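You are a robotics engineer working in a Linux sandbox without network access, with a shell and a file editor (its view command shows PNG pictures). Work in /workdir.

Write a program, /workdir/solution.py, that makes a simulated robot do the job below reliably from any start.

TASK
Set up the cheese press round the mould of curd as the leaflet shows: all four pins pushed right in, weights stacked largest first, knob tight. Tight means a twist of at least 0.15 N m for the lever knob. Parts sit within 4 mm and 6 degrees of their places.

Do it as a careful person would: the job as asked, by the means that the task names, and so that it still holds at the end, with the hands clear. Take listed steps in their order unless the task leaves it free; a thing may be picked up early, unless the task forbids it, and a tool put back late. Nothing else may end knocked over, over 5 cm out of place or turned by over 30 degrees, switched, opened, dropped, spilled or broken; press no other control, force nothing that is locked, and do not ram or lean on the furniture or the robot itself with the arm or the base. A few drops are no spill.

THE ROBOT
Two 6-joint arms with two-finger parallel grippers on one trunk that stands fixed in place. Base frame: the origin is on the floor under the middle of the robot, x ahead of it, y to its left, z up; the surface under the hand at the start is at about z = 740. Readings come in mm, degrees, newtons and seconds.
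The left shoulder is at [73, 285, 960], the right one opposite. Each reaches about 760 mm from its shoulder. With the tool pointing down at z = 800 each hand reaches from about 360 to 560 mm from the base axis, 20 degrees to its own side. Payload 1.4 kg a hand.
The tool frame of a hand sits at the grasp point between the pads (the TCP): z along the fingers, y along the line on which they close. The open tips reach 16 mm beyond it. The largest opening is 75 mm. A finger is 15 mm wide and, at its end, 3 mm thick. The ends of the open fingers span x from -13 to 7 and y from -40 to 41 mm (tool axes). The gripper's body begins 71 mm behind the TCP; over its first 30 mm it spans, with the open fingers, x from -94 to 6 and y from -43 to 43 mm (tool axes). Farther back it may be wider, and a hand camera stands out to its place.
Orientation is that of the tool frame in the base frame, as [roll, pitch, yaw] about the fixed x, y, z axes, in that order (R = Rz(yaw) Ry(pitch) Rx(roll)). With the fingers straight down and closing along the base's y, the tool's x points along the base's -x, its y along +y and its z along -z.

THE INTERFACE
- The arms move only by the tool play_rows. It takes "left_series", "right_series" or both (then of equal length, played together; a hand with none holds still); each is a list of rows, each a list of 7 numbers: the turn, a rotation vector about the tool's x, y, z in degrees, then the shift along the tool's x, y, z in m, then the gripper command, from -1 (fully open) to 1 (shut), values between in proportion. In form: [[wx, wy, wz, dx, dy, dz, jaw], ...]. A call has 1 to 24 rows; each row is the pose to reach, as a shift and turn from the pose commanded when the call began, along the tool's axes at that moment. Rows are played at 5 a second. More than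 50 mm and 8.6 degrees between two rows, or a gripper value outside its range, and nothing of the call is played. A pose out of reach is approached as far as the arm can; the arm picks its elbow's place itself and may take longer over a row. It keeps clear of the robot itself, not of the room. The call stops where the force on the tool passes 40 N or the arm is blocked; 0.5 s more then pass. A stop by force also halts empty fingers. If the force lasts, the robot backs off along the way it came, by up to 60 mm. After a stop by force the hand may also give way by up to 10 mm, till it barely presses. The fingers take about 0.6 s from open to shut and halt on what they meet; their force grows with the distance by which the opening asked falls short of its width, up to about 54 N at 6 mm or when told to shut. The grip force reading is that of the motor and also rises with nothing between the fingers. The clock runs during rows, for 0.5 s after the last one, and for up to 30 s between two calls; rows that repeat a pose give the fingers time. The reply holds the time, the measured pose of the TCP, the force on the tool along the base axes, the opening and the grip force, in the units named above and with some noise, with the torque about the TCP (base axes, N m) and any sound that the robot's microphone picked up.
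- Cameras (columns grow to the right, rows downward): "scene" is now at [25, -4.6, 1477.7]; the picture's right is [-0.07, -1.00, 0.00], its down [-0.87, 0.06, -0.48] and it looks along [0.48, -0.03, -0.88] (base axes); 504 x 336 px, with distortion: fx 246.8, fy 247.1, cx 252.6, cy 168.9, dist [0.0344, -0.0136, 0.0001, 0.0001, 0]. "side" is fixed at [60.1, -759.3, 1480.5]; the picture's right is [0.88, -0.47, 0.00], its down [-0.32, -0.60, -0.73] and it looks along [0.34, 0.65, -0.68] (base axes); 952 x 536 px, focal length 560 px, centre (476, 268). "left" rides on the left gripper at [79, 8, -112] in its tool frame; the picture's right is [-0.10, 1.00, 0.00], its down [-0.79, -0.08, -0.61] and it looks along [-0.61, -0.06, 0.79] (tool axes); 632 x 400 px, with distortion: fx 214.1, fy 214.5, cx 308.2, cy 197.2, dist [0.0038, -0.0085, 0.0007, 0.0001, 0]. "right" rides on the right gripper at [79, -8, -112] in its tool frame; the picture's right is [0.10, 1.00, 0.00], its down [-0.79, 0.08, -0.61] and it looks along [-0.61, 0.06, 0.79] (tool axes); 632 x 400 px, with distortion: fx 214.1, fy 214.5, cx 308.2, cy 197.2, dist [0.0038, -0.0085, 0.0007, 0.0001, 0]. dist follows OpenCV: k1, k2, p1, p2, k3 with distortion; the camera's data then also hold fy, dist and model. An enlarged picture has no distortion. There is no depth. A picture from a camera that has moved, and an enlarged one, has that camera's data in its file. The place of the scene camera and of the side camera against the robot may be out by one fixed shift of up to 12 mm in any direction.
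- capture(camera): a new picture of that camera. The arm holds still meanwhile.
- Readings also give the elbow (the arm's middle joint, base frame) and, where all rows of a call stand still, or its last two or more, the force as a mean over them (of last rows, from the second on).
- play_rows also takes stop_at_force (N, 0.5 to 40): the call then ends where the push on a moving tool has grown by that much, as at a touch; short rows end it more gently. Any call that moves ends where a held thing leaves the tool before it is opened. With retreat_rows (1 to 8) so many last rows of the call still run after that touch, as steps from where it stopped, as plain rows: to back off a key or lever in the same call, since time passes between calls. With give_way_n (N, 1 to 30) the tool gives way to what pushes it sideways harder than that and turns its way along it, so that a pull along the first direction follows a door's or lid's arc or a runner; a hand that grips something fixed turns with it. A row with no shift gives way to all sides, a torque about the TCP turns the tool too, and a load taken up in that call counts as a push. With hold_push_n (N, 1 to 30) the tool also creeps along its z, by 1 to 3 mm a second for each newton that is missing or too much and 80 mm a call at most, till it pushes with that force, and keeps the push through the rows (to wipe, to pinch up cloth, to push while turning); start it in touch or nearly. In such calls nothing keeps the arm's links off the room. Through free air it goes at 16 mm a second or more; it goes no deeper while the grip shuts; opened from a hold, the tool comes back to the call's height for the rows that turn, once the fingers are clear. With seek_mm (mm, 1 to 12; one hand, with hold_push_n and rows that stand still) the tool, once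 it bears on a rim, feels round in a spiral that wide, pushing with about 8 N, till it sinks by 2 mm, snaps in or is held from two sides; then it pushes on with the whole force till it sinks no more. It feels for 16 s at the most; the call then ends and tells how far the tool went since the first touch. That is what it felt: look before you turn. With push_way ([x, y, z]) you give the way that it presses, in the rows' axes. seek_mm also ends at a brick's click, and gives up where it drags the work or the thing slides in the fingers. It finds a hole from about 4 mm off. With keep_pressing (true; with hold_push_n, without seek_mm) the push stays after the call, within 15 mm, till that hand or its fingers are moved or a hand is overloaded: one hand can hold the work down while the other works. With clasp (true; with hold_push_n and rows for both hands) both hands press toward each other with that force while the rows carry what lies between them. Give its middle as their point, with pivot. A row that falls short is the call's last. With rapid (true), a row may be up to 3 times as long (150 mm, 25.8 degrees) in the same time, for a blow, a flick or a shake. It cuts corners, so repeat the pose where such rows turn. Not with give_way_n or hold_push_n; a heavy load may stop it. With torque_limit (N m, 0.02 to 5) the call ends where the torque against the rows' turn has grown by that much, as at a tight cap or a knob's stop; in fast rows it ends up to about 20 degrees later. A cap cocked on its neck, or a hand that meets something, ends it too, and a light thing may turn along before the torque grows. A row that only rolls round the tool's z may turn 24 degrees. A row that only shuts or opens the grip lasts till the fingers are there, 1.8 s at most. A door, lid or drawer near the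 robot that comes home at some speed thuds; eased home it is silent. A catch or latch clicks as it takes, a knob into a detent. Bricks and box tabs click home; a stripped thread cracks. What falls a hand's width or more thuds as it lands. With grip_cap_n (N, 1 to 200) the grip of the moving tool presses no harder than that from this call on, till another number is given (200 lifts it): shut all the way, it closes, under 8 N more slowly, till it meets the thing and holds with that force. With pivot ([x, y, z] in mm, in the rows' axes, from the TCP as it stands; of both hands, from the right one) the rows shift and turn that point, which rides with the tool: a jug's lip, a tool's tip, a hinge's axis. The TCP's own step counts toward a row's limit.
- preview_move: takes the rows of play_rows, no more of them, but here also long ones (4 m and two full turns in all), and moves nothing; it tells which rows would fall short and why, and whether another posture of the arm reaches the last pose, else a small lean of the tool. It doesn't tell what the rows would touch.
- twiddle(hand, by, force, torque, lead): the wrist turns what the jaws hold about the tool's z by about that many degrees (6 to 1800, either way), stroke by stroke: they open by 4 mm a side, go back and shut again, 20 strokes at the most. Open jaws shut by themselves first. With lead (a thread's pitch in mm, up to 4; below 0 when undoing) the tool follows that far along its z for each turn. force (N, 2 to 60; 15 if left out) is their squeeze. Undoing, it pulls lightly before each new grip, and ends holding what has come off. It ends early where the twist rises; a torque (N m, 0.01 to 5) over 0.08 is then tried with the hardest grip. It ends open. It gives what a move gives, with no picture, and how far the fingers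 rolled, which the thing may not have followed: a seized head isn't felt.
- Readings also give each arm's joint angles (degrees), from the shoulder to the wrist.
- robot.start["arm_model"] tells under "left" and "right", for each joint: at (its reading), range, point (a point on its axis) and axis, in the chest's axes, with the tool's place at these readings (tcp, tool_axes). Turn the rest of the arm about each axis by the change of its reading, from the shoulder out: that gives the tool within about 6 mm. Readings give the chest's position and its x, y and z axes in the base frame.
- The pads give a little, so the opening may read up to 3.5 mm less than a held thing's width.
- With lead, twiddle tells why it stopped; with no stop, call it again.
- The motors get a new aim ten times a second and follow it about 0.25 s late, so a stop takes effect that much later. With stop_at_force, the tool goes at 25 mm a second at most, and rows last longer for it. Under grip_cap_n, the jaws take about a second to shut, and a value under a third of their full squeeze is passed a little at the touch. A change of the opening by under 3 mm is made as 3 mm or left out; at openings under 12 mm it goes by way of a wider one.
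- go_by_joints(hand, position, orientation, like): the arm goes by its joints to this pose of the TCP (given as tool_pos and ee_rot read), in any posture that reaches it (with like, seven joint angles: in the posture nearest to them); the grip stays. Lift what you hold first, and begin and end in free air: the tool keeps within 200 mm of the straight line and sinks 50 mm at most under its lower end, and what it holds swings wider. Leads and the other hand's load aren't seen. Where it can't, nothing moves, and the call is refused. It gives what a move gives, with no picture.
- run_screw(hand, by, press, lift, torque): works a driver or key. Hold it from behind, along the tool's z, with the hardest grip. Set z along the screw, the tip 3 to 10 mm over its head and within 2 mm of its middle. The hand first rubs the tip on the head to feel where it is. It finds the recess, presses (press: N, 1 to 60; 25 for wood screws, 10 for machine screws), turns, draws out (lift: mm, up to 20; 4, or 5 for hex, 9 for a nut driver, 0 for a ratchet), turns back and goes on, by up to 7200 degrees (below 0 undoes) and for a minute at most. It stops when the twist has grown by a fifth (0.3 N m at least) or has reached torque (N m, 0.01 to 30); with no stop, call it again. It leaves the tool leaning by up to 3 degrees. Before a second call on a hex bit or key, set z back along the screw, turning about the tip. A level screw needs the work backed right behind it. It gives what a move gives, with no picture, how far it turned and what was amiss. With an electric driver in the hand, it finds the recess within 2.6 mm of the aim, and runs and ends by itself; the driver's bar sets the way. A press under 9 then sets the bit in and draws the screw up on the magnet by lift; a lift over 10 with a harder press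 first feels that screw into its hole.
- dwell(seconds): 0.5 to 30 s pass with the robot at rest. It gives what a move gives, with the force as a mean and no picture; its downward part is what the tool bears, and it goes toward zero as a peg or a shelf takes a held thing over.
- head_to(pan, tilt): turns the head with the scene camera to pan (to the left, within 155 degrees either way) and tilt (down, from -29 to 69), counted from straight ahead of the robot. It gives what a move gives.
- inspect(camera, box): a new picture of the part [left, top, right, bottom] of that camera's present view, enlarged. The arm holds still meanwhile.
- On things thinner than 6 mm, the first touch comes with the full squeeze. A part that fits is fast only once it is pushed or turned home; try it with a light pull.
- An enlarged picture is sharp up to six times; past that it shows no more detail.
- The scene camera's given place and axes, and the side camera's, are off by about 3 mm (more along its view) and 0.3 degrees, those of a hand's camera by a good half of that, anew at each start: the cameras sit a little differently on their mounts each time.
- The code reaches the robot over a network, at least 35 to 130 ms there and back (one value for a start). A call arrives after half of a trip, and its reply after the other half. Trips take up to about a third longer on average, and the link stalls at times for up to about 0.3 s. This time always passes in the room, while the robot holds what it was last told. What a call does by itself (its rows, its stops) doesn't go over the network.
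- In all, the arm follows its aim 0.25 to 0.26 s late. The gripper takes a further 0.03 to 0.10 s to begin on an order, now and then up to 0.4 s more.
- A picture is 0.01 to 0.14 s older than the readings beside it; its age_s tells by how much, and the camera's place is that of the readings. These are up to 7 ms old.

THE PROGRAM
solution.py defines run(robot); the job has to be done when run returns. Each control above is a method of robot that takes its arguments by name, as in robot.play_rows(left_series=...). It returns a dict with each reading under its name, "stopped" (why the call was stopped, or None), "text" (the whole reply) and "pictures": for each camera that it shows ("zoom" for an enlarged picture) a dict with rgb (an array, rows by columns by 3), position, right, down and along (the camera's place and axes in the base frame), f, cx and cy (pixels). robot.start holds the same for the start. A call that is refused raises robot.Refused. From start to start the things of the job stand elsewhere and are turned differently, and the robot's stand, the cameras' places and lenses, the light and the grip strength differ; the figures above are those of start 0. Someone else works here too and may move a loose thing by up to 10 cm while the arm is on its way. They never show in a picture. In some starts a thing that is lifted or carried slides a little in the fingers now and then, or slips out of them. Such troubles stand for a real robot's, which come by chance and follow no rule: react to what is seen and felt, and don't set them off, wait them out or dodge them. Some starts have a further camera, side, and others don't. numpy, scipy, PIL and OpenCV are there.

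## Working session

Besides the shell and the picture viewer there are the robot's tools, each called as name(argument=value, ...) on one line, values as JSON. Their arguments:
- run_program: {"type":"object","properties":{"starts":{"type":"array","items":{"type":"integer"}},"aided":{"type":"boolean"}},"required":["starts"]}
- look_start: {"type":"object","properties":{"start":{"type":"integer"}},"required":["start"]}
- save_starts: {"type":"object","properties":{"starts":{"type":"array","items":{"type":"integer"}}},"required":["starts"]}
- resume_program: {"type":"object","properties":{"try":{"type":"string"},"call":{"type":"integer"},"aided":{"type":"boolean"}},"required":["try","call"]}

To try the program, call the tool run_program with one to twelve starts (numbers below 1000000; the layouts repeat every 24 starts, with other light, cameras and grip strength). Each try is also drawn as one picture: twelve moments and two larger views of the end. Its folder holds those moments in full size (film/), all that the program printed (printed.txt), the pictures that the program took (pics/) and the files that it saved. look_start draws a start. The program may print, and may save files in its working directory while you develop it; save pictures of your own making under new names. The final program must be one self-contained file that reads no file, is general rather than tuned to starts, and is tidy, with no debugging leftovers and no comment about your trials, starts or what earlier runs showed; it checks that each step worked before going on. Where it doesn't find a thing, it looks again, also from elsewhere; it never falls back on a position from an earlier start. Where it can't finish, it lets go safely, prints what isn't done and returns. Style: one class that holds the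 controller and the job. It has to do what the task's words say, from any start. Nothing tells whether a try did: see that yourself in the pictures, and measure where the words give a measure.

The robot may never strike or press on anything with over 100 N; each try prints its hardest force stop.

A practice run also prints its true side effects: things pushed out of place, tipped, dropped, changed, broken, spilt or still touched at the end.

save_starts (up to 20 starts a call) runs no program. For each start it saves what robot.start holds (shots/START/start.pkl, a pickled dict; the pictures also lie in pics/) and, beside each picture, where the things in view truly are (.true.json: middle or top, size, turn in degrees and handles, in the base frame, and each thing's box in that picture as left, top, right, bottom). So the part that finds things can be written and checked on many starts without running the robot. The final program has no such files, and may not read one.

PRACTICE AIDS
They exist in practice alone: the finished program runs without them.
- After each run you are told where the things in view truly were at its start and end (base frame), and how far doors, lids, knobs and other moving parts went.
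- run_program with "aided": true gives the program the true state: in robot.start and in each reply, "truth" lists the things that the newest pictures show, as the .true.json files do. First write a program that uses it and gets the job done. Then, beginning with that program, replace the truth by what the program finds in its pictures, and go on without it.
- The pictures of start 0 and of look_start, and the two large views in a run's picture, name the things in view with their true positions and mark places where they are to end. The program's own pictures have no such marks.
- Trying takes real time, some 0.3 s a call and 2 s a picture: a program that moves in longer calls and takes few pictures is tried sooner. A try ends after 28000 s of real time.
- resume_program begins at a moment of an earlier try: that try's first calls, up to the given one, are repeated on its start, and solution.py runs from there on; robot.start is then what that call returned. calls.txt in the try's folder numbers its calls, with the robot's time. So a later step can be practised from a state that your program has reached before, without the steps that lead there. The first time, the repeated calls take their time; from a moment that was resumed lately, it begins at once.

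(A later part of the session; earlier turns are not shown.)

```bash
cd /workdir && cat src/e_plan.py
```

```text
# ------------------------------------------------------------------------------------------- planning

PAD = np.array([1.0, 0.0, 12.0])  # the point of the tool that is put on the line where the pads meet a part
HOVER, KNOB_OPENING = 55.0, 54.0
ROUND = ("pan", "mould", "follower", "plunger", "knob", *WEIGHTS)
PIN_ALONG_Y = turn(Z * 90)
# For a part that has toppled: the angles about its x at which it can lie, the height and width at which to pinch it,
# and the lean from which it drops back on its underside.
TUMBLES = {kind: Record(angles=angles, height=height, width=width, lean=lean) for kind, angles, height, width, lean in [
    ("mould", [90], 60, 3, 30), ("follower", [123], 30, 34, 45), ("bar", [90], 9, 18, 45), ("plunger", [90], 55, 20, 0),
    ("lever", [90, -90], 10, 20, 30), ("knob", [80, 180], 21, 32, 0),
    *[(name, [90], 6, 2 * radius, 45) for name, radius in WEIGHTS.items()]]}


def hand_spheres(arm, opening):
    """Spheres (centre and radius) that cover a hand, its wrist and its camera, with more room the farther back."""
    rows = [(x, y, -86, 18) for x in (-77, -55, -33, -11) for y in (-26, 0, 26)]
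    rows += [(-44, 0, -125, 33), (-44, 0, -166, 38), (87, 8 * arm.side, -122, 20)]
    rows += [(x, x * arm.side / 11, -120, 8) for x in (0, 20, 40, 60)]
    for z in (14.7, 11.5, 8, 4, 0, -5, -11, -18, -27, -38, -50, -62):
        low, radius = np.interp(z, FINGER[:, 0], FINGER[:, 1]), np.interp(z, FINGER[:, 0], FINGER[:, 2]) / 2
        rows += [(x, side * (opening / 2 + radius), z, radius)
                 for x in np.linspace(low + radius, 6 - radius, 4) for side in (-1, 1)]
    rows = np.array(rows, float)
    rows[:, 3] += 0.04 * (16 - rows[:, 2])
    return rows


def part_spheres(form, place):
    """Points that outline a part at a pose, as spheres without size."""
    points = np.vstack(form.edges[:, :3])
    _, first = np.unique(np.round(points / max(form.radius / 8, 6)), axis=0, return_index=True)
    return np.c_[carry(place, points[first]), np.zeros(len(first))]


def gaps_between(things, centres, radii, reach=30.0):
    """The least gap between each set of spheres and the things, up to reach."""
    points, radii = centres.reshape(-1, 3).T.copy(), np.broadcast_to(radii, centres.shape[:-1]).ravel()
    gaps, low, high = np.full(len(radii), reach), points.min(1), points.max(1)
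    for thing in things:
        form, middle, back = thing.form, carry(thing.pose, thing.form.centre), inverse(thing.pose)
        if np.linalg.norm(middle - np.clip(middle, low, high)) < form.radius + radii.max() + reach:
            local = back[:3, :3] @ points + back[:3, 3:]
            outside = np.maximum(form.low[:, None] - local, local - form.high[:, None]).max(0)
            near = np.flatnonzero(outside - radii < gaps)
            if len(near):
                gaps[near] = np.minimum(gaps[near], distance(form, local[:, near].T) - radii[near])
    return gaps.reshape(centres.shape[:-1]).min(-1)


def room_for(arm, angles, spheres, things):
    """The least gap that an arm keeps from the things, the table and its own upper arm, at each set of angles."""
    tools, joints, axes = chain(arm, angles)
    centres = tools[:, :3, :3] @ spheres[:, :3].T + tools[:, :3, 3:]
    upper, offsets = joints[:, 2] - joints[:, 1], centres - joints[:, 1, :, None]
    along = np.clip(upper[:, None] @ offsets / arm.links[1] ** 2, 0, 1)
    own = (np.linalg.norm(offsets - along * upper[..., None], axis=1) - spheres[:, 3] - 50).min(1)
    forearm = [joints[:, 2] + share * (joints[:, 3] - joints[:, 2]) for share in (0.4, 0.7, 1.0)]
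    centres = np.concatenate([centres, np.stack([*forearm, joints[:, 4] + 55 * axes[:, 4]], 2)], 2).swapaxes(1, 2)
    radii = np.r_[spheres[:, 3], 50, 50, 50, 46]
    return np.min([own, (centres[..., 2] - TABLE - radii).min(1), gaps_between(things, centres, radii)], 0)


def strain(arm, angles):
    """A cost for postures near joint limits, a straight elbow or a folded wrist; endless beyond them."""
    spare, angles = leeway(arm, angles), np.nan_to_num(angles)
    return np.where(spare < 5, np.inf, 8 / np.maximum(spare - 3, 1) + (np.maximum(55 - angles[..., 2], 0) / 22) ** 2
                    + (angles[..., 4] / 55) ** 4)


def rate(arm, tools, ways, lengths, openings, things):
    """The cost of each tool pose for a hand that backs straight away from it, against its way, by the lengths."""
    spheres = np.unique(np.vstack([hand_spheres(arm, opening) for opening in np.atleast_1d(openings)]), axis=0)
    tools = np.repeat(tools[:, None], len(lengths), 1)
    tools[..., :3, 3] -= np.reshape(ways, (-1, 1, 3)) * np.array(lengths, float)[:, None]
    angles = angles_for(arm, tools)
    cost = strain(arm, angles).max(1)
    for k in range(len(lengths)):
        fine = np.flatnonzero(cost < np.inf)
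        if len(fine):
            _, first, same = np.unique(angles[fine, k].round(1), axis=0, return_index=True, return_inverse=True)
            room = room_for(arm, angles[fine[first], k], spheres, things)[same.ravel()]
            cost[fine] += np.where(room < 1, np.inf, (2.0 if k else 1.0) / np.maximum(room, 1))
    return cost


def hold_at(low, heading, tilt):
    """The tool pose that puts the pads over a point, with the fingertips just down to its height."""
    lift = 4 * np.cos(np.radians(tilt)) + 5 * abs(np.sin(np.radians(tilt)))
    return aim(np.add(low, lift * Z), heading, tilt) @ pose(-PAD)


def toppled(part):
    return part.kind in TUMBLES and part.pose[2, 2] < 0.8


def grasps_of(part):
    """The ways to take a part as it lies: tool poses in its axes, with the widths, the opening and their costs.

    The costs are shaken up after each mishap with the part, so that other ways get their turn.
    """
    kind, around, tilts = part.kind, range(0, 360, 15), range(-20, 51, 5)
    if toppled(part):
        height, width = TUMBLES[kind].height, TUMBLES[kind].width
        across, tilts, opening = part.pose[:3, 0 if kind in ROUND else 2], range(-55, 56, 5), min(width + 24, 75)
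        spots = [(carry(part.pose, (side, 0, height)) - 5 * Z, bearing(across) + k, width, 0)
                 for side in ((-40.5, 40.5) if kind == "mould" else (0,)) for k in (-90, 90)]
    elif kind in ("pan", "mould"):
        radius, height = (56.5, 11 + 2 * (part.mishaps % 2)) if kind == "pan" else (40.5, 50)
        spots = [(turn(Z * heading) @ Y * radius * side + Z * height, heading, 3, 0)
                 for heading in around for side in (-1, 1)]
        opening = 30
    elif kind in ("bar", "lever"):
        width, tilts = 50 if kind == "bar" else 16, range(-45, 51, 5)
        spots = [((x, 0, height), heading, width, abs(x) / 25 + height / 8)
                 for x in (-30, -15, 0, 15, 30) for heading in (0, 180) for height in (4, 8)]
        opening = width + 22
    elif kind == "frame":
        spots = [((x, 0, height), heading, 42 if heading % 180 == 0 else 24, (x < 0) * 3 + (heading % 180 == 0))
                 for x in POSTS for height in (85, 115) for heading in (90, 270, 0, 180)]
        spots += [((x, 0, 190), heading, 30, (x < 0) * 3 + 1.5) for x in POSTS for heading in (0, 180)]
        opening, tilts = 70, range(0, 81, 10)
    elif kind == "pin":
        low = carry(part.pose, (-31.5, 0, 0)) - 6.2 * Z
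        spots, opening = [(low, bearing(part.pose[:, 0]) + k, 16, 0) for k in (0, 180)], 32
    else:
        width, height = dict(follower=(34, 24), plunger=(20, 55), knob=(30.5, 15)).get(kind) or (2 * WEIGHTS[kind], 2.5)
        around = range(0, 360, 60) if kind == "knob" else around
        spots, opening = [((0, 0, height), heading, width, 0) for heading in around], min(width + 22, 75)
    rows = [(hold_at(low, heading, tilt), width, cost + (0 if kind == "frame" else ((tilt - 20) / 35) ** 2))
            for low, heading, width, cost in spots for tilt in tilts]
    tools, widths, costs = map(np.array, zip(*rows))
    costs += np.random.default_rng(part.mishaps).uniform(0, 0.6 * max(part.mishaps - 1, 0), len(costs))
    return Record(tools=inverse(part.pose) @ tools if kind == "pin" or toppled(part) else tools, widths=widths,
                  costs=costs, opening=opening)


def seat(goals, way=-Z, depth=0.0):
    """A place for a part: the poses that will do, the way in, and how far before its end the part meets a rim."""
    return Record(goals=np.array(goals), way=np.array(way, float), depth=depth)


def alike(kind, place):
    """The poses of a part that look the same as this one."""
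    period = 15 if kind in ROUND else 180 if kind == "bar" else 360
    return [place @ upright((0, 0, 0), yaw) for yaw in range(0, 360, period)]


def leg_costs(arm, grasps, target, things, openings, wanted=True):
    """For each grasp, the least cost of coming to a seat with it and leaving, and the goal that gives it."""
    costs = np.full((len(target.goals), len(grasps.tools)), np.inf)
    wanted = np.broadcast_to(wanted, costs.shape)
    if wanted.any():
        lengths = (0, target.depth / 2 + 10, target.depth + 25)
        costs[wanted] = rate(arm, (target.goals[:, None] @ grasps.tools)[wanted], target.way, lengths, openings, things)
    return costs.min(0), costs.argmin(0)


def pick_costs(arm, part, grasps, things, way=-Z):
    return grasps.costs + leg_costs(arm, grasps, seat([part.pose], way, HOVER - 25), [*things, part], grasps.opening)[0]


def in_seat(part, target):
    """Whether a part is in a seat or on its rim."""
    offset = target.goals[0][:3, 3] - part.pose[:3, 3]
    short = offset @ target.way
    return -6 < short < target.depth + 14 and np.linalg.norm(offset - short * target.way) < 15


def best_carry(arms, part, target, things):
    """The cheapest arm and grasp that take a part from where it lies to a seat, or None."""
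    grasps, seated, best = grasps_of(part), in_seat(part, target) and not toppled(part), None
    ways = (part.pose @ grasps.tools)[:, :3, 2]
    ways = ways if toppled(part) else np.broadcast_to(target.way if seated else -Z, ways.shape)
    for arm in arms:
        picks = pick_costs(arm, part, grasps, things, ways)
        places, goals = leg_costs(arm, grasps, target, things, grasps.widths[0] + np.array([0, 12]), picks < np.inf)
        k = (picks + places).argmin()
        if picks[k] + places[k] < (best.cost if best else np.inf):
            best = Record(arm=arm, cost=picks[k] + places[k], grasp=grasps.tools[k], way=ways[k], width=grasps.widths[k],
                          opening=grasps.opening, goal=target.goals[goals[k]], seated=seated)
    return best


def copy_at(thing, place):
    return Record(**{**vars(thing), "pose": place})


def surroundings(part, point):
    """Points that span what a close look at a point of a part should show."""
    return carry(part.pose, point) + 0.75 * min(part.form.radius, 40) * np.vstack([np.eye(3), -np.eye(3)])


def free_spots(part, things, on_table, room):
    """Poses in which a part can lie on the table with room about it."""
    yaws = [0] if part.kind in ROUND else range(-90, 90 if part.kind == "bar" else 270, 30)
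    spots = np.array([upright((x, y, TABLE), yaw) for x in range(240, 620, 30) for y in range(-690, 700, 30)
                      for yaw in yaws]) @ lying(part.kind)
    points = np.einsum("nij,mj->nmi", spots[:, :3, :3], part_spheres(part.form, pose())[:, :3]) + spots[:, None, :3, 3]
    fine = on_table(points).all(1)
    return spots[fine][gaps_between(things, points[fine], 0.0, 40.0) > room]


def best_relay(arms, part, target, things, spots, later=None):
    """The cheapest carry to a spot from which the part can go on to its seat, among the things as they are later."""
    laid, later = copy_at(part, resting(part.kind, (0, 0), 0)), later or things
    first, second = grasps_of(part), grasps_of(laid)
    there, onward = np.full((2, len(spots)), np.inf)
    for arm in arms:
        seats = leg_costs(arm, second, target, later, second.widths[0] + np.array([0, 12]))[0] if target else 0
        for total, grasps, costs in ((there, first, pick_costs(arm, part, first, things)),
                                     (onward, second, second.costs + seats)):
            for k in np.flatnonzero(costs < costs.min() + 2.5):
                np.minimum(total, costs[k] + strain(arm, angles_for(arm, spots @ grasps.tools[k])), out=total)
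    guess = there + onward + np.linalg.norm(spots[:, :3, 3] - part.pose[:3, 3], axis=1) / 500
    best = None
    for _ in range(25):
        k = guess.argmin()
        if guess[k] >= (best.cost - 1.0 if best else np.inf):
            break
        plan = best_carry(arms, part, seat(alike(part.kind, spots[k])), things)
        rest = plan and best_carry(arms, copy_at(part, spots[k]), target or seat([spots[k]]), later)
        if rest and plan.cost + rest.cost < (best.cost if best else np.inf):
            best, plan.cost = plan, plan.cost + rest.cost
        guess += 0.6 * (np.linalg.norm(spots[:, :3, 3] - spots[k, :3, 3], axis=1) < 50)
        guess[k] = np.inf
    return best


def best_spot(arm, things, spots):
    """The pose in which an arm can best lay down what it holds, or None."""
    nearest = np.argsort(np.linalg.norm(spots[:, :3, 3] - arm.held.pose[:3, 3], axis=1))[:400]
    goals = np.array([goal for spot in spots[nearest] for goal in alike(arm.held.kind, spot)[::3]]).reshape(-1, 4, 4)
    costs = rate(arm, goals @ inverse(arm.in_hand), -Z, (0, HOVER), arm.width + 12, things)
    return goals[(costs + np.linspace(0, 1, len(costs))).argmin()] if (costs < np.inf).any() else None


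def best_righting(arms, part, things, spots, direct=False):
    """The carry that sets a toppled part upright or nearly so, or else lays it where the next carry can."""
    places = [place for spot in spots for place in alike(part.kind, spot)[::2]]
    places = np.random.default_rng(part.mishaps).permutation(np.reshape(places, (-1, 4, 4)))[:300]
    tumble, sign = TUMBLES[part.kind], 1 if part.kind in ROUND else np.sign(part.pose[2, 1])
    for lean in range(0, tumble.lean + 1, 15):
        plan = best_carry(arms, part, seat(places @ pose(Z * lean / 6) @ lying(part.kind, sign * lean)), things)
        if plan:
            return plan
    lean = max(tumble.angles[0], angle_between(part.pose[:3, 2], Z) - 75)
    for goal in () if direct else places[:60] @ lying(part.kind, sign * lean):
        plan = best_carry(arms, part, seat([goal]), things)
        if plan and plan.cost < 8 and best_righting(arms, copy_at(part, goal), things, spots, True):
            return plan
    return None


def frame_ways(start, stand):
    """Lists of poses that take the frame to its stand: it is shifted first if it has to be turned round."""
    yaw = bearing(start[:, 0])
    change, shift = wrap(bearing(stand[:, 0]) - yaw), stand[:3, 3] - start[:3, 3]
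    shares = np.linspace(0, 1, int(np.linalg.norm(shift) / 20) + 2)
    if abs(change) < 45:
        return [np.array([upright(start[:3, 3] + share * shift, yaw + share * change) for share in shares])]
    return [np.array([upright(start[:3, 3] + share * shift, yaw) for share in shares]
                     + [upright(stand[:3, 3], yaw + angle) for angle in np.linspace(0, total, int(abs(total) / 8) + 2)[1:]])
            for total in (change, change - 360 * np.sign(change)) if abs(total) < 215]


def frame_gaps(places, thing):
    """How near the frame's base comes to a thing at each of its places."""
    base = np.array([(x, y, 8) for x in np.linspace(-160, 160, 17) for y in np.linspace(-75, 75, 9)])
    return gaps_between([thing], np.einsum("nij,mj->nmi", places[:, :3, :3], base) + places[:, None, :3, 3], 0.0, 40.0)


def best_stand(arms, frame, things, movable):
    """Where the frame should stand for the hands to reach all of it, at little cost in clearing the way."""
    stands = np.array([frame.pose] + [upright((x, y, TABLE), yaw) for x in range(385, 510, 15)
                                      for y in range(-150, 340, 15) for yaw in range(-120, -59, 10)])
    needs = [[aim((AXIS, 0, 255), heading, tilt) for heading in (0, 180) for tilt in (28, 35, 42)]] * 3
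    needs += [[aim((x, -95, z + 5), 90, tilt) for tilt in (32, 42)] for x, z in HOLES]
    needs += [[aim((120, 0, 305), heading, tilt) for heading in range(0, 181, 30) for tilt in (25, 35)]] * 2
    farther = pose(12 * X) @ stands[:, None]
    cost = sum(np.min([strain(arm, angles_for(arm, farther @ tools)).min(1) for arm in arms], 0) for tools in needs)
    cost += np.r_[0, 2 + np.linalg.norm(stands[1:, :3, 3] - frame.pose[:3, 3], axis=1) / 200]
    cost += np.abs(wrap(np.degrees(np.arctan2(stands[:, 1, 0], stands[:, 0, 0])) + 90)) / 40
    best = Record(cost=np.inf)
    for k in np.argsort(cost):
        if cost[k] >= best.cost:
            break
        way = np.vstack(frame_ways(frame.pose, stands[k]))
        gaps = [(thing, frame_gaps(way, thing)) for thing in things]
        blocking = [thing for thing, gap in gaps if gap.min() < min(18, gap[0] - 1) or gap[-1] < min(28, gap[0] - 1)]
        total = cost[k] + sum(1 + thing.form.radius / 200 if thing.kind in movable else np.inf for thing in blocking)
        if total < best.cost:
            best = Record(cost=total, pose=stands[k], way=way, blocking=blocking)
    return best if best.cost < np.inf else None


def best_haul(arms, frame, stand, things):
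    """The arm and grasp that take the frame farthest toward its stand, with the poses that it goes through."""
    grasps, best = grasps_of(frame), None
    picks = frame.pose @ grasps.tools
    for arm, way in itertools.product(arms, frame_ways(frame.pose, stand)):
        costs = grasps.costs + rate(arm, picks, picks[:, :3, 2], (0, 20, HOVER + 20), grasps.opening, [*things, frame])
        for k in np.flatnonzero(costs < np.inf):
            tools = way @ grasps.tools[k]
            along = rate(arm, tools, tools[:, :3, 2], (0, HOVER), grasps.opening, things)
            angles = angles_for(arm, tools)
            leads = torques(arm, angles, 9.81 * MASS["frame"] * Z, carry(inverse(grasps.tools[k]), MASS_CENTRE["frame"]))
            along += (np.abs(leads / STIFFNESS).max(1) / 10.5) ** 8
            along[leeway(arm, angles - [0, 4, 3, 11, 0, 0]) < 2] = np.inf
            along = np.maximum.accumulate(along)
            left = len(way) - 1 - np.arange(len(way))
            total = costs[k] + along + 4 * (left > 0) + 0.5 * left
            total[:min(3, len(way) - 1)] = np.inf
            if total.min() < (best.cost if best else np.inf):
                best = Record(arm=arm, cost=total.min(), grasp=grasps.tools[k], way=picks[k, :3, 2], width=grasps.widths[k],
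                              opening=grasps.opening, places=way[:total.argmin() + 1], seated=False)
    return best


def best_stroke(arms, knob, things):
    """The arm and the tool poses, in the knob's place, of the longest stroke that turns it clockwise."""
    best = Record(gain=0)
    for arm, tilt in itertools.product(arms, range(20, 41, 5)):
        tools = np.array([hold_at(Z * 15, heading, tilt) for heading in range(180, -180, -8)])
        costs = rate(arm, pose(knob.pose[:3, 3]) @ tools, -Z, (0, -7, 30), KNOB_OPENING, things)
        for first, count in itertools.product(range(len(tools)), range(6, 20)):
            gain = count - 1.5 * costs[first:first + count].max() if first + count <= len(tools) else 0
            if gain > best.gain:
                best = Record(gain=gain, arm=arm, tools=tools[first:first + count])
    return best if best.gain else None


def seat_of(name, parts):
    """Where the leaflet puts a part."""
    frame, lever = parts["frame"].pose, parts["lever"].pose
    if name.startswith("pin"):
        x, z = HOLES[int(name[3:])]
        face = -25 if z < 170 else -15
        return seat([frame @ pose((x, face + 21.5, z), PIN_ALONG_Y)], frame[:3, 1], 71.5 + face)
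    if name in WEIGHTS or name == "knob":
        height = THREAD_START if name == "knob" else LEVER_HEIGHT + 12 * list(WEIGHTS).index(name)
        return seat(alike(name, lever @ pose((SPINDLE, 0, height))), -lever[:3, 2], 82 - height)
    parent, offset, depth = dict(
        pan=("frame", (AXIS, 0, BASE_TOP), 6.4), mould=("pan", (0, 0, 4), 5), follower=("mould", (0, 0, 40), 30),
        bar=("frame", (AXIS, 0, SHOULDER), POST_TOP - SHOULDER), plunger=("frame", (AXIS, 0, 106), 46),
        lever=("frame", (POSTS[0] - PIVOT, 0, 179.5), POST_TOP - 179.5))[name]
    return seat(alike(name, parts[parent].pose @ pose(offset)), -Z, depth)


def lying(kind, tumble=0):
    """The pose of a part on level ground at the origin, tumbled by an angle about its x."""
    rotation = turn(Y * 4.3 if kind == "pin" else X * tumble)
    return pose(-Z * (SHAPES[kind].edges[:, :3] @ rotation[2]).min(), rotation)


def resting(kind, position, yaw):
    """The pose in which a part is laid on the table."""
    return upright((*position[:2], TABLE), yaw) @ lying(kind)


def line(arm, start, end, step=12.0):
    """Joint angles that take the tool straight from one pose to another."""
    length, angle = apart(start, end)
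    count = int(max(length / step, angle * 3 / step)) + 1
    return angles_for(arm, np.array([between(start, end, k / count) for k in range(1, count + 1)]))


def marks(arm, angles):
    """Three points that ride with the tool and tell how far it moves."""
    return tool_at(arm, angles)[..., :3, :] @ np.array([(0, 0, 0, 1), (0, 0, -250, 1), (200, 0, 0, 1)]).T


def spread_out(arm, corners, step):
    """Joint angles along straight lines through corners, with the tool moving by about step from one to the next."""
    dense = np.vstack([np.linspace(a, b, 30, endpoint=False) for a, b in zip(corners, corners[1:])] + [corners[-1]])
    gone = np.r_[0, np.cumsum(np.linalg.norm(np.diff(marks(arm, dense), axis=0), axis=1).max(1) + 1e-6)]
    stops = np.linspace(0, gone[-1], int(gone[-1] / step) + 2)
    return np.array([np.interp(stops, gone, column) for column in dense.T]).T


def route(arm, start, goal, spheres, things, level, seed):
    """Corners of a free way between two postures, or None; level is a direction of the tool to keep upward."""
    ends = np.array([start, goal])
    tight = room_for(arm, ends, spheres, things)

    def crowding(angles):
        away = np.linalg.norm(marks(arm, angles)[:, None] - marks(arm, ends), axis=2).max(2)
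        room, wanted = room_for(arm, angles, spheres, things), (tight - 1.5 + 0.15 * away).min(1)
        tipped = level is not None and tool_at(arm, angles)[:, 2, :3] @ level < np.cos(np.radians(15))
        return np.where((room < np.minimum(wanted, 10)) | tipped, np.inf, np.maximum(np.minimum(wanted, 24) - room, 0))

    def crowding_along(a, b):
        return crowding(spread_out(arm, [a, b], 22)).max()

    if crowding_along(start, goal) < 2:
        return ends
    rng, count = np.random.default_rng(seed), 400
    tools = tool_at(arm, start + np.clip(rng.uniform(-0.4, 1.4, (count, 1)), 0, 1) * (goal - start))
    rise = rng.uniform(0, 1, (count, 1)) ** 1.5 * np.maximum(1150 - tools[:, 2:3, 3], 80)
    inward = (arm.base - tools[:, :3, 3]) * (1, 1, 0) * rng.uniform(-0.1, 0.45, (count, 1)) * np.minimum(rise / 80, 1)
    back = tools[:, :3, 2] * np.maximum(rng.uniform(-200, 130, (count, 1)), 0)
    tools[:, :3, 3] += rise * (Z + rng.normal(size=(count, 3)) * (0.2, 0.2, 0)) + inward - back
    nodes = angles_for(arm, tools) + rng.normal(size=(count, 6)) * rise / 50 * (level is None)
    aside = [turn(Z * (heading + 20 * seed)) @ (1, 0, 0.2 * seed) for heading in range(0, 360, 60) if seed]
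    near = [shifted(end, length * way) for end in tool_at(arm, ends) for way in (Z, -end[:3, 2], *aside)
            for length in (50, 110, 180)]
    nodes = np.vstack([angles_for(arm, near), nodes])
    nodes = nodes[leeway(arm, nodes) > 3]
    nodes = np.vstack([ends, nodes[crowding(nodes) < 1 + 4 * seed][:90 + 20 * seed]]) if len(nodes) else ends
    lengths = np.linalg.norm((nodes[:, None] - nodes) * (2, 2, 2, 1, 1, 0.5), axis=2)
    costs, tried, best, least = 5 + lengths + lengths ** 2 / 30, set(), None, np.inf
    while len(tried) < 500:
        (_, bound, *_), before = dijkstra(costs, indices=0, return_predecessors=True)
        if bound * (1.1 + len(tried) / 100) >= least:
            break
        way = [1]
        while way[0] > 0:
            way.insert(0, before[way[0]])
        for i, j in {(min(pair), max(pair)) for pair in zip(way, way[1:])} - tried:
            costs[i, j] = costs[j, i] = costs[i, j] + 15 * crowding_along(nodes[i], nodes[j])
            tried.add((i, j))
        if costs[way[:-1], way[1:]].sum() < least:
            best, least = way, costs[way[:-1], way[1:]].sum()
    if best is None:
        return None
    for corner in best[1:-1]:
        k = best.index(corner)
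        if crowding_along(nodes[best[k - 1]], nodes[best[k + 1]]) < 2:
            best.remove(corner)
    return nodes[best]
```

```bash
cd /workdir && cat src/f_search.py
```

```text
# ------------------------------------------------------------------------------------------ searching

WORK_AREA, CELL = np.array([(130, -830), (900, 830)]), 3.0
# How the colours show against the table's, in light and in shade: the features' means and spreads.
PALETTE = (("table", (0.01, 0, 0), (0.05, 0.028, 0.007)), ("table", (-0.22, -0.02, -0.017), (0.14, 0.055, 0.013)),
           ("wood", (0.1, 0.49, 0.035), (0.09, 0.07, 0.015)), ("wood", (-0.23, 0.69, 0.06), (0.17, 0.11, 0.03)),
           ("white steel shiny", (0.19, 0.23, -0.015), (0.15, 0.07, 0.012)),
           ("brown", (-0.23, 0.58, -0.13), (0.18, 0.08, 0.025)), ("black", (-0.52, 0.06, -0.06), (0.18, 0.045, 0.012)),
           ("red", (-0.17, 0.69, -0.43), (0.16, 0.11, 0.06)), ("green", (-0.19, 0.04, 0.34), (0.16, 0.04, 0.05)),
           ("yellow", (0.14, 0.64, 0.19), (0.12, 0.08, 0.027)))
UNMODELLED = ("robot", "hand", "leaflet", "stranger", "unseen")  # things whose looks aren't known
TWINS = dict(knob=(0, 30), frame=(0, 180), lever=(0, 180), pin=(0, 180))  # turns that only edges tell apart
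LOW = 45.0  # things lower than this above the table hide nothing, and a part may lie on them


def in_view(view, points):
    pixels, depth = project(view, points)
    return (depth > 20) & (pixels > 0).all(-1) & (pixels < view.size - 1).all(-1)


def within(lines, points, margin):
    return (points[..., :2] @ lines[:, :2].T + lines[:, 2]).max(-1) < -margin


def in_reach(points):
    return np.hypot(points[..., 0] - 73, np.abs(points[..., 1]) - 285) < 730


def grid(area, height=0.0, cell=CELL):
    xs, ys = np.meshgrid(*[np.arange(low, high, cell) for low, high in area.T], indexing="ij")
    return np.stack([xs, ys, 0 * xs + TABLE + height], -1)


def colour_shares(view):
    """For each colour of the palette, how likely each pixel is to show it."""
    if not hasattr(view, "shares"):
        features = np.log(cv2.GaussianBlur(view.rgb, (0, 0), 0.7) + 10) @ FEATURES.T.astype(np.float32)
        points = grid(np.array([(220, -600), (650, 700)]), 0, 6)
        columns, rows = project(view, points[in_view(view, points)])[0].astype(int).T
        samples = features[rows, columns]
        blue = samples[(samples[:, 1] < -0.1) & (samples[:, 0] > 3.4)]
        features -= np.median(blue, 0) if len(blue) > 50 else (3.79, -0.27, 0.01)
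        odds = np.array([(4 + (((features - mean) / spread) ** 2).sum(-1)) ** -3.5 / spread.prod()
                         for mean, spread in np.float32([row[1:] for row in PALETTE])])
        view.shares = odds / odds.sum(0)
    return view.shares


def covered(view, things, margin=1):
    """The pixels that things take up: for each colour, and last those of their tall pieces."""
    masks = np.zeros((len(COLOUR) + 1, *view.size[::-1]), np.uint8)
    for thing in things:
        for piece in thing.form.pieces:
            corners = carry(thing.pose, piece.corners)
            pixels, depth = project(view, corners)
            layers = [*COLOUR.values()] if thing.kind in UNMODELLED else [piece.colour]
            for layer in layers + [-1] * int(corners[:, 2].max() > TABLE + LOW) if depth.min() > 5 else ():
                cv2.fillConvexPoly(masks[layer], cv2.convexHull(pixels.round().astype(np.int32)), 1)
    return np.array([cv2.dilate(mask, np.ones((2 * margin + 1,) * 2)) for mask in masks]) > 0


def evidence(view, form, known, table):
    """How much each pixel on the table speaks for a shape, by a colour of its own that is unaccounted for, or against."""
    masks, (result, top) = covered(view, known), np.zeros((2, *view.size[::-1]), np.float32)
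    masks[COLOUR["table"]], doubt = True, np.where(masks[-1], np.float32(-0.2), np.float32(-1))
    for (names, *_), share in zip(PALETTE, colour_shares(view)):
        colours = [COLOUR[name] for name in names.split()]
        own = bool(form.colours & set(colours))
        result += share * np.where(masks[colours].any(0), doubt * (0.3 if own else 1), np.float32(1 if own else -0.3))
    points = grid(WORK_AREA, 0, 6)
    pixels = project(view, points[in_view(view, points) & within(table, points, 6)])[0].round().astype(np.int32)
    return result * (cv2.fillConvexPoly(top, cv2.convexHull(pixels), 1) if len(pixels) else 0)


def plan_view(views, images, area, height=0.0):
    """Images that go with the views, laid on a level plane; later views go over earlier ones."""
    points = grid(area, height)
    result = np.zeros(points.shape[:2], np.float32)
    for view, image in zip(views, images):
        pixels, depth = project(view, points)
        pixels[depth < 20] = -9
        cv2.remap(image, pixels.astype(np.float32), None, cv2.INTER_LINEAR, result, cv2.BORDER_TRANSPARENT)
    return result


def filling(form, lie):
    """Evenly spread points that fill a shape as it lies on the ground, in a few level slices."""
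    corners = carry(lie, form.edges[:, :3])
    low, high = corners.min(0), corners.max(0)
    shares = np.arange(1, 8000)[:, None] * 1.22074 ** -np.arange(1.0, 4.0) % 1
    points, slices = low + shares * (high - low), steps(0, high[2], np.clip(form.radius / 8, 5, 16))
    points[:, 2] = slices[(shares[:, 2] * len(slices)).astype(int)]
    return points[distance(form, carry(inverse(lie), points)) < 0.5][:int(60 + form.radius / 2)]


def likely_places(views, images, form, lie, yaws, table, count):
    """The poses on the table at which a shape takes in most of the evidence, with the mean of that."""
    points, spots = filling(form, lie), grid(WORK_AREA, 0, 10)
    spots = spots[np.any([in_view(view, spots) for view in views], 0) & within(table, spots, -20)][:, :2]
    if len(spots) < 4:
        return []
    pad = int(np.hypot(points[:, 0], points[:, 1]).max() / CELL) + 2
    area = np.array([spots.min(0) - pad * CELL, spots.max(0) + (pad + 1) * CELL])
    cells = grid(area)
    layers = {height: plan_view(views, images, area, height) for height in np.unique(points[:, 2])}
    cells = cells[pad:-pad, pad:-pad]
    best, turned = np.zeros((2, *cells.shape[:2]), np.float32)
    for yaw in yaws:
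        offsets = (points @ turn(Z * yaw)[:2].T / CELL).round().astype(int) + pad
        score = np.zeros_like(best)
        for (i, j), height in zip(offsets, points[:, 2]):
            score += layers[height][i:i + len(best), j:j + best.shape[1]]
        turned[score > best] = yaw
        best = np.maximum(best, score)
    best *= (within(table, cells, 0) & in_reach(cells)) / np.float32(len(points))
    found = []
    while len(found) < count and best.max() > 0.05:
        i, j = np.unravel_index(best.argmax(), best.shape)
        found.append((best[i, j], upright(cells[i, j], turned[i, j]) @ lie))
        cv2.circle(best, (int(j), int(i)), int(min(form.radius, 45) / CELL), 0, -1)
    return found


def settle(form, place, view, props):
    """Slides a pose along the line of sight to where the shape rests on one of the props, or else on the table."""
    centre, bottom = carry(place, form.centre), carry(place, form.edges[:, :3])[:, 2].min()
    heights, sight = np.arange(0.0, 200.0, 1.5), view.pose[:3, 3] - centre
    shifts = np.outer(heights + TABLE - bottom, sight / max(sight[2], 30))
    free = gaps_between(props, part_spheres(form, place)[:, :3] + shifts[:, None], 0.0, 5.0) > -2.5
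    rests = [k + 1 for k in np.flatnonzero(free[1:-1] & ~free[:-2]) + 1
             if heights[k] < 6 or cast(props, centre + shifts[k], -Z[None])[0][0] < centre[2] - bottom + 8]
    return shifted(place, shifts[max([k for k in rests if heights[k] < LOW], default=0 if free[0] else min(rests, default=0))])


def judge(view, image, thing, known, turns, shifts):
    """Fits a thing to a view within the turns and shifts, and scores how well its edges and colours are borne out."""
    fit([view], [thing], [freedom([thing], carry(thing.pose, thing.form.centre), turns, shifts)], known, 1, (4, 2.5))
    inside, near, around = [covered(view, [thing], margin).any(0) for margin in (0, 2, 5)]
    weight = cv2.blur(inside.astype(np.float32), (3, 3)) ** 4
    match = ((image * weight).sum() - 0.5 * np.maximum(image[around & ~near], 0).sum()) / (weight.sum() + 10)
    thing.score = thing.support * min(thing.seen / 15, 1) + 0.5 * match
    return thing


def search(views, kind, known, table, dropped=False):
    """Looks for a thing among the known ones; gives what it finds, the likeliest first.

    A part that may have been dropped is also looked for toppled, lying on other things and propped against them.
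    """
    form, finds = SHAPES[kind], []
    images = [evidence(view, form, known, table) for view in views]
    blots = [cv2.dilate(cv2.erode(image, np.ones((3, 3))), np.ones((5, 5))) for image in images]

    def try_out(place, turns, shifts, handicap, props):
        points = carry(place, list(itertools.product(*zip(form.low, form.high))))
        view, image = max(zip(views, images), key=lambda pair: (in_view(pair[0], points).sum(), pair[0].focal[0]))
        thing = Record(kind=kind, form=form, pose=settle(form, place, view, props), handicap=handicap)
        finds.append(judge(view, image, thing, known, turns, shifts))
        thing.pose, thing.score = settle(form, thing.pose, view, props), thing.score - handicap

    props = [thing for thing in known if dropped and thing.kind not in UNMODELLED]
    for tumble in [0] + (TUMBLES[kind].angles if dropped and kind in TUMBLES else []):
        plain = kind in ROUND and tumble % 180 == 0
        yaws = [0] if plain else range(-20, 21, 4) if kind == "leaflet" else range(0, 360, 5 if form.radius > 60 else 10)
        turns, shift = 0 if plain and kind != "knob" else np.clip(400 / form.radius, 3, 10), max(form.radius / 25, 5)
        places = likely_places(views, blots, form, lying(kind, tumble), yaws, table, 5)
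        for (share, place), yaw in itertools.product(places, TWINS.get(kind, (0,))):
            if share > 0.5 * places[0][0]:
                place, handicap = about(place[:3, 3], Z * yaw) @ place, 0.05 * (tumble != 0)
                try_out(place, (0, 0, turns), (shift, shift, 0), handicap, props)
                if finds[-1].pose[2, 3] > place[2, 3] + 3:
                    try_out(place, (0, 0, turns), (shift, shift, 0), handicap + 0.03, ())
    for thing in sorted(finds, key=lambda thing: -thing.score)[:3 * dropped]:
        try_out(thing.pose, (9, 9, 3), 4, thing.handicap + 0.1, props)
    return sorted(finds, key=lambda thing: -thing.score)


def lies_alike(thing, place):
    """Whether a thing lies much as it would at another pose."""
    length, angle = apart(thing.pose, place)
    return length < 15 and (angle_between(thing.pose[:3, 2], place[:3, 2]) if thing.kind in ROUND else angle) < 25


def table_top(views):
    """The lines that bound as much of the table as the pictures show."""
    blue = (plan_view(views, [colour_shares(view)[:2].sum(0) for view in views], WORK_AREA) > 0.7).astype(np.uint8)
    _, labels, stats, _ = cv2.connectedComponentsWithStats(cv2.morphologyEx(blue, cv2.MORPH_OPEN, np.ones((5, 5))))
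    large = 1 + np.flatnonzero(stats[1:, cv2.CC_STAT_AREA] > 2000)
    return ConvexHull(WORK_AREA[0] + CELL * np.argwhere(np.isin(labels, large))).equations


def strangers(views, known, table):
    """Tall obstacles over the large patches of the table that neither show its colour nor are explained."""
    points = grid(WORK_AREA)
    images = [(1 - colour_shares(view)[:2].sum(0)) * ~covered(view, known).any(0) for view in views]
    odd = (plan_view(views, images, WORK_AREA) > 0.9) & within(table, points, 10)
    count, labels = cv2.connectedComponents(cv2.morphologyEx(odd.astype(np.uint8), cv2.MORPH_OPEN, np.ones((9, 9))))
    patches = [points[labels == k] for k in range(1, count) if (labels == k).sum() * CELL ** 2 > 2500]
    rims = [cv2.boxPoints(cv2.minAreaRect(patch[:, :2].astype(np.float32))).round() for patch in patches]
    return [Record(kind="stranger", pose=pose(), form=shape(
        [hull([(*corner, z) for corner in rim for z in (TABLE, TABLE + 280)])], spacing=500)) for rim in rims]
```

```bash
cd /workdir && cat src/g_control.py
```

```text
# ------------------------------------------------------------------------------------------ the robot

ORDER = ("pan", "mould", "follower", "bar", "pin0", "pin1", "plunger", "lever", "pin2", "pin3", *WEIGHTS, "knob")
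LEADS = dict(bar=[(-85, 0, 0), (85, 0, 0)], lever=[(PIVOT, 0, 0), (PIVOT + POSTS[1] - POSTS[0], 0, 0)], pin=[(35, 0, 0)])
PECKS = np.array([0.55 * np.sqrt(k) * np.array([np.cos(2.4 * k), np.sin(2.4 * k)]) for k in range(10)])
SEATED = dict(pin=(1.0, (4, 0.4, 0.4)), knob=((1, 1, 20), (1, 1, 3)))  # how a seated part may be turned and shifted
# The ways in which a held part may have moved: turns and shifts in tool axes, and how much better each has to fit.
SLIPS = ((0.5, 0.5, 0), (0.3, (4, 0.7, 4), 0.06), ((1, 7, 2), 0.3, 0.06), ((3.7, 9.7, 5.2), (6.7, 2.2, 6.7), 0.16))
HIDING = ("bar", "lever")  # parts that hide their seats from the hand that holds them
ROOMS = (32.0, 18.0)  # the room to be left about a part that is laid down: as wished for, and at the least
GATE = 3.0  # how far before the rim of its seat a part is lined up
LEAST_RUN = np.array([0.5, 0.8, 0.8, 1, 1, 1])
SOFT_GRIP = 8.0  # the squeeze (N) that lets a pin swivel into line with its hole
TIGHT = 0.27  # the twist (N m) at which the knob is left
SURE, CERTAIN = 0.62, 0.9  # the scores from which a search counts as a find, and from which it goes no further
ATTEMPTS = 8


class CheesePress:
    """The controller of the two arms, and the job."""

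    def __init__(self, robot):
        self.robot, start = robot, robot.start
        self.parts, self.fixtures = {}, [Record(kind="robot", form=SHAPES["robot"], pose=pose())]
        self.head, self.head_fault, self.table = None, pose(), None
        self.arms = [make_arm(name, start["arm_model"][name], np.array(start["chest position"]))
                     for name in ("left", "right")]
        for arm in self.arms:
            arm.command = self.read_pose(start, arm)
            arm.motor = arm.link = angles_for(arm, arm.command)
            arm.opening, arm.jaw, arm.held, arm.centre, arm.lens_shift = 75.0, -1.0, None, np.zeros(3), np.zeros(3)
            self.calibrate_lens(arm, start["pictures"][arm.name], start)

    @property
    def things(self):
        return [part for part in self.parts.values() if part.pose is not None] + self.fixtures

    def others(self, *left_out):
        return [thing for thing in self.things if not any(thing is other for other in left_out)]

    # ---- moving an arm

    @staticmethod
    def read_pose(reply, arm):
        rotation = Rotation.from_euler("xyz", reply[f"{arm.name}_ee_rot"], degrees=True)
        return pose(reply[f"{arm.name}_tool_pos"], rotation.as_matrix())

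    def note(self, reply, mover=None, path=()):
        """Takes in a reply's readings; the links follow the motors through the play along the mover's path."""
        for arm in self.arms:
            motor = angles_for(arm, self.read_pose(reply, arm))
            for angles in [*(path + motor - path[-1] if arm is mover else ()), motor]:
                arm.link = np.clip(arm.link, angles - PLAY, angles + PLAY)
            moved = np.linalg.norm(motor - arm.motor)
            kept = np.r_[np.full(6, np.exp(-moved / 30)), np.ones(15)]
            arm.faults.mean *= kept
            arm.faults.cov *= np.outer(kept, kept)
            loosen(arm.faults, 0.2 * np.sqrt(1 - kept[:6] ** 2))
            arm.motor, arm.opening = motor, reply[f"{arm.name}_opening"]
            if arm.held:
                arm.held.pose = self.tool(arm) @ arm.in_hand
        for arm in self.arms:
            if arm.held and (arm.opening < 0.2 * arm.width or "left the tool" in str(reply["stopped"])):
                part, arm.held = arm.held, None
                part.lost = True
                self.load(arm)
                raise Trouble(f"the {part.kind} slipped out of the fingers")
        return reply

    @staticmethod
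    def fault(arm, angles):
        return fault_rates(arm, angles, arm.drag.mean[12], arm.centre) @ arm.faults.mean

    def angles(self, arm):
        """Where the joints truly stand."""
        return arm.link + self.fault(arm, arm.link)

    def tool(self, arm):
        return tool_at(arm, self.angles(arm))

    def play(self, arm, commands, **limits):
        """Sends joint angles as rows, with more rows between them where a step would be too long."""
        tools, last, reply = [], arm.command, None
        for tool in tool_at(arm, np.clip(commands, arm.limits[:, 0] + 0.8, arm.limits[:, 1] - 0.8)):
            length, angle = apart(last, tool)
            count = int(max(length / 48, angle / 8.3)) + 1
            tools += [between(last, tool, k / count) for k in range(1, count + 1)]
            last = tool
        for first in range(0, len(tools), 24):
            moves = [inverse(arm.command) @ tool for tool in tools[first:first + 24]]
            rows = [[*map(float, turn_of(move)), *map(float, move[:3, 3] / 1000), arm.jaw] for move in moves]
            reply = self.robot.play_rows(**{f"{arm.name}_series": rows}, **limits)
            arm.command = arm.command @ moves[-1]
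            arm.command[:3, :3] = turn(turn_of(arm.command))
            if reply["stopped"]:
                arm.command = self.read_pose(reply, arm)
                break
            if "out of reach" in reply["text"]:
                self.pin_down(arm, reply)
                raise Trouble(f"the {arm.name} arm fell short")
        return reply

    def pin_down(self, arm, reply):
        """Makes the pose that an arm has got to its commanded one, after a call that ended at an unknown row."""
        arm.command = self.read_pose(reply, arm)
        try:
            reply = self.robot.go_by_joints(hand=arm.name, position=reply[f"{arm.name}_tool_pos"],
                                            orientation=reply[f"{arm.name}_ee_rot"], like=reply[f"{arm.name}_joint angles"])
        except self.robot.Refused:
            loosen(arm.drag, FRICTION)
        self.note(reply)

    def drive(self, arm, path, push=None, free=True, **limits):
        """Follows true joint angles, leading each joint by its friction, play and sag; free moves refine those.

        A push is a force, or one for each step, that the tool is to exert on top of that, with its point of the tool.
        """
        if not np.isfinite(path).all():
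            raise Trouble(f"the {arm.name} arm can't reach")
        links = path - self.fault(arm, path - self.fault(arm, path))
        link, way, motors, ways = arm.link, np.zeros(6), [], []
        for goal in links:
            moving = (np.abs(goal - link) > 0.04) | ((goal - link) * way > 0)
            link, way = np.where(moving, goal, link), np.where(moving, np.sign(goal - link), way)
            motors.append(np.where(way == 0, arm.motor, link + way * PLAY))
            ways.append(way)
        motors, ways = np.array(motors), np.array(ways)
        per_kg = torques(arm, path, 9.81 * Z, arm.centre) / STIFFNESS
        commands = motors + arm.drag.mean[:6] + ways * arm.drag.mean[6:12] + per_kg * arm.drag.mean[12]
        if push is not None:
            commands += torques(arm, path, *push) / STIFFNESS
        travel = np.linalg.norm(motors[-1] - arm.motor)
        reply = self.play(arm, [*commands, commands[-1]], **limits)
        self.note(reply, None if reply["stopped"] else arm, motors)
        if free and reply["stopped"]:
            raise Trouble(f"the {arm.name} arm was {reply['stopped']}")
        loosen(arm.drag, np.r_[np.full(6, min(0.04 + 0.012 * travel, 0.35)), FRICTION * min(0.02 + 0.004 * travel, 0.12)])
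        if free and way.any():
            rates = np.c_[np.eye(6), np.diag(way), per_kg[-1]][way != 0]
            miss, doubt = (motors[-1] - arm.motor)[way != 0], rates @ arm.drag.cov @ rates.T + 0.015 * np.eye(len(rates))
            gain = arm.drag.cov @ rates.T @ np.linalg.inv(doubt) * min(25 / (miss @ np.linalg.solve(doubt, miss) + 1e-6), 1)
            arm.drag.mean += gain @ miss
            arm.drag.cov -= gain @ rates @ arm.drag.cov
            arm.drag.mean[6:12] = np.clip(arm.drag.mean[6:12], 0.3 * FRICTION, 2.5 * FRICTION)
        return reply

    def slide(self, arm, tool, step=12.0, **how):
        """Takes the tool straight to a pose, slowing down at the end."""
        path = line(arm, self.tool(arm), tool, step)
        last = path[-2] if len(path) > 1 else self.angles(arm)
        self.drive(arm, np.vstack([path[:-1], last + np.outer((0.6, 0.9, 1), path[-1] - last)]), **how)

    def back_off(self, arm, shift):
        """Shifts the tool as far along a straight line as the arm allows."""
        path = line(arm, self.tool(arm), shifted(self.tool(arm), shift))
        count = np.argmin(np.r_[leeway(arm, path) > min(2, leeway(arm, self.angles(arm))), False])
        if count:
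            self.slide(arm, tool_at(arm, path[count - 1]))

    def withdraw(self, arm):
        """Backs the hand out of a tight place, along the roomiest of a few straight ways."""
        tool, spheres, things = self.tool(arm), self.spheres(arm), self.others(arm.held)
        shifts = [HOVER * unit(up * Z - back * tool[:3, 2]) for up, back in ((1, 0), (1, 1), (0, 1), (-0.7, 1))]
        paths = [line(arm, tool, shifted(tool, shift), 8) for shift in shifts]
        rooms = [room_for(arm, path, spheres, things).mean() if leeway(arm, path).min() > 0 else -99 for path in paths]
        self.back_off(arm, shifts[np.argmax(rooms)])

    def run_up(self, arm, tool, way):
        """Comes to a pose along a way from a little farther back, so that friction holds each joint from a known side."""
        goal = angles_for(arm, tool)
        run = goal - angles_for(arm, shifted(tool, -14 * way))
        run = np.where(run < -0.1, -1, 1) * np.maximum(np.abs(run), LEAST_RUN)
        back = line(arm, self.tool(arm), tool_at(arm, goal - run))
        self.drive(arm, np.vstack([back, goal - np.outer((1, 0.88, 0.65, 0.42, 0.22, 0.08, 0), run)]))

    def approach(self, arm, tool, way, tolerance, points=(PAD,), tries=3):
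        """Repeats the run-up till points of the tool come to their places; a miss along the way counts less."""
        for _ in range(tries):
            self.run_up(arm, tool, way)
            misses = carry(tool, points) - carry(self.tool(arm), points)
            if np.linalg.norm(misses - 0.7 * np.outer(misses @ way, way), axis=1).max() < tolerance:
                break

    def plunge(self, arm, shift):
        """Goes on slowly from a run-up, with every joint led as it is."""
        tool = self.tool(arm)
        path = line(arm, tool, shifted(tool, shift), 1.6) - self.angles(arm)
        self.note(self.play(arm, angles_for(arm, arm.command) + np.vstack([path, path[-1]])))

    def spheres(self, arm, opening=None):
        rows = hand_spheres(arm, max(arm.opening, opening or 0))
        return np.vstack([rows, part_spheres(arm.held.form, arm.in_hand)]) if arm.held else rows

    def travel(self, arm, tool, opening=None):
        """Takes the tool to a pose along a free way, with empty jaws going to an opening meanwhile."""
        goal, spheres = angles_for(arm, tool), self.spheres(arm, opening)
        level = arm.in_hand[:3, 2] if arm.held and arm.held.kind == "mould" and not toppled(arm.held) else None
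        if leeway(arm, goal) < 1:
            raise Trouble(f"the {arm.name} arm can't reach")
        for seed in range(4):
            corners = route(arm, self.angles(arm), goal, spheres, self.others(arm.held), level, seed)
            if corners is not None:
                break
        else:
            raise Trouble(f"no free way for the {arm.name} arm")
        if opening:
            arm.jaw = 1 - opening / 37.5
        path = spread_out(arm, corners, 30 if arm.held else 38)
        path = np.vstack([path[0], path, path[-1], path[-1]])
        self.drive(arm, (path[:-2] + 2 * path[1:-1] + path[2:]) / 4)

    def rest(self, arm, rows=1, **limits):
        """Takes the lead off the joints, so that the arm stays where it is without pressing on anything."""
        self.drive(arm, np.array([self.angles(arm)] * rows), free=False, **limits)

    def set_jaws(self, arm, opening, **limits):
        arm.jaw = 1 - min(opening, 75) / 37.5
        self.rest(arm, 5, **limits)

    @staticmethod
    def parked(arm):
        return arm.side * arm.motor[0] > 80 and tool_at(arm, arm.motor)[2, 3] > 950

    def park(self, arm):
        if not self.parked(arm):
            self.travel(arm, aim((60, arm.side * 560, 980), arm.side * 90, 10), 75)

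    # ---- looking

    def calibrate_lens(self, arm, picture, reply):
        """Finds how far a hand's camera sits from where it is said to, from the open fingers in its picture."""
        view, tool = make_view(picture), self.read_pose(reply, arm)
        arm.lens = copy_at(view, inverse(tool) @ view.pose)
        fingers = Record(form=hand_shape(reply[f"{arm.name}_opening"] - 1.3, 1.0), pose=tool.copy())
        fingers.form.edges = fingers.form.edges[fingers.form.edges[:, 2] > -30]
        fit([view], [fingers], [freedom([fingers], tool[:3, 3], 0, 2)], rough=1, widths=(4, 2.5))
        if fingers.support > 0.4:
            arm.lens_shift = -carry(inverse(tool), fingers.pose[:3, 3])

    def hand_view(self, arm, points=None):
        """A picture from a hand, enlarged round the points if any are given, placed where the hand truly is."""
        if points is None:
            view = make_view(self.robot.capture(camera=arm.name)["pictures"][arm.name])
        else:
            box = zoom_box(copy_at(arm.lens, self.tool(arm) @ arm.lens.pose), points, 0.25)
            view = make_view(self.robot.inspect(camera=arm.name, box=box)["pictures"]["zoom"])
        read = tool_at(arm, arm.motor)
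        view.pose = self.tool(arm) @ pose(arm.lens_shift) @ inverse(read) @ view.pose
        return view

    def press_parts(self):
        return [part for part in self.parts.values() if part.mounted]

    def follow_slip(self, part, views, hand):
        """Moves the held part in the fingers if the pictures show it clearly better elsewhere."""
        best, around = Record(merit=-1), [hand, *self.others(part)]
        for turns, shifts, handicap in SLIPS[:2] if part.kind == "pin" and len(views) == 1 else SLIPS:
            handicap *= 1 if len(views) > 1 else 2
            if best.merit < 0.8 - handicap:
                trial = copy_at(part, part.pose)
                loose = freedom([trial], carry(hand.pose, PAD), turns, shifts, hand.pose[:3, :3])
                fit(views[::-1], [trial], [loose], around, handicap > 0, (4, 2.5))
                trial.merit = trial.support - handicap
                best = trial if trial.merit > best.merit else best
        part.pose = best.pose

    def look(self, arm, focus=None, spots=(), seated=False, width=1.0):
        """Fits the hand, what it holds and the things about it to new pictures from that hand.

        The part in focus is searched for more widely, and in all directions if it has just been seated.
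        Spots, each a set of points, ask for enlarged pictures; then only the press counts beside the held part.
        """
        views = [self.hand_view(arm)] + [self.hand_view(arm, points) for points in spots]
        loosen(arm.faults, np.full(6, 0.12))
        hand = Record(kind="hand", form=hand_shape(arm.opening), pose=self.tool(arm))
        before, press, held = hand.pose.copy(), self.press_parts(), [arm.held] * bool(arm.held)
        rates = joint_rates(arm, arm.link) @ fault_rates(arm, arm.link, arm.drag.mean[12], arm.centre)
        prior = rates @ arm.faults.cov @ rates.T
        modes = np.linalg.cholesky(prior)
        freedoms = [Record(members=[*views, hand, *held], centre=before[:3, 3], modes=modes)]
        loose = [thing for thing in self.others(*press, *held) if (thing is focus if spots else thing.kind not in UNMODELLED)]
        if held:
            self.follow_slip(arm.held, views, hand)
        if focus:
            turns, shifts = (0, 0, min(300 / focus.form.radius, 8)), (3, 3, 0)
            if focus.askew:
                turns, shifts = (3, 3, turns[2]), 3
            if seated:
                turns, shifts = SEATED.get(focus.kind, (1.5, (1.5, 1.5, 3)))
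            freedoms.append(freedom(press if focus.mounted and not seated else [focus], carry(focus.pose, focus.form.centre),
                                    width * np.array(turns), width * np.array(shifts),
                                    focus.pose[:3, :3] if seated else np.eye(3)))
        rough = len(freedoms)
        freedoms += [freedom(held, carry(before, PAD), 0.5, 0.5)] * len(held)
        freedoms += [freedom([thing], thing.pose[:3, 3], (0, 0, 0.4), (0.8, 0.8, 0)) for thing in loose if thing is not focus]
        freedoms += [freedom([part], part.pose[:3, 3], 0, (0.6, 0.6, 0)) for part in press[1:] if part is not focus]
        if press and not spots:
            freedoms.append(freedom(press, press[0].pose[:3, 3], (0, 0, 0.4), (0.8, 0.8, 0)))
        if held and spots and arm.held.kind in HIDING:
            above = self.head_view(carry(arm.held.pose, list(itertools.product((-120, 120), (-30, 30), (-70, 30)))))
            fit([above], press, [freedom([above], before[:3, 3], 0.3, 4)], [hand, *held], 1, (6, 3))
            views.insert(0, above)
            freedoms.append(freedom([above], before[:3, 3], 0.3, 4))
        posterior = modes @ fit(views, press + held + loose, freedoms, [hand, self.fixtures[0]], rough, (6, 4, 2.5))[:6, :6] @ modes.T
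        gain = arm.faults.cov @ rates.T @ np.linalg.inv(prior)
        for _ in range(3):
            now = self.tool(arm)
            arm.faults.mean += gain @ np.r_[turn_of(hand.pose @ inverse(now)), (hand.pose - now)[:3, 3]]
        arm.faults.cov -= gain @ (prior - posterior) @ gain.T
        if held:
            arm.in_hand = inverse(hand.pose) @ arm.held.pose
        return views, [hand]
```

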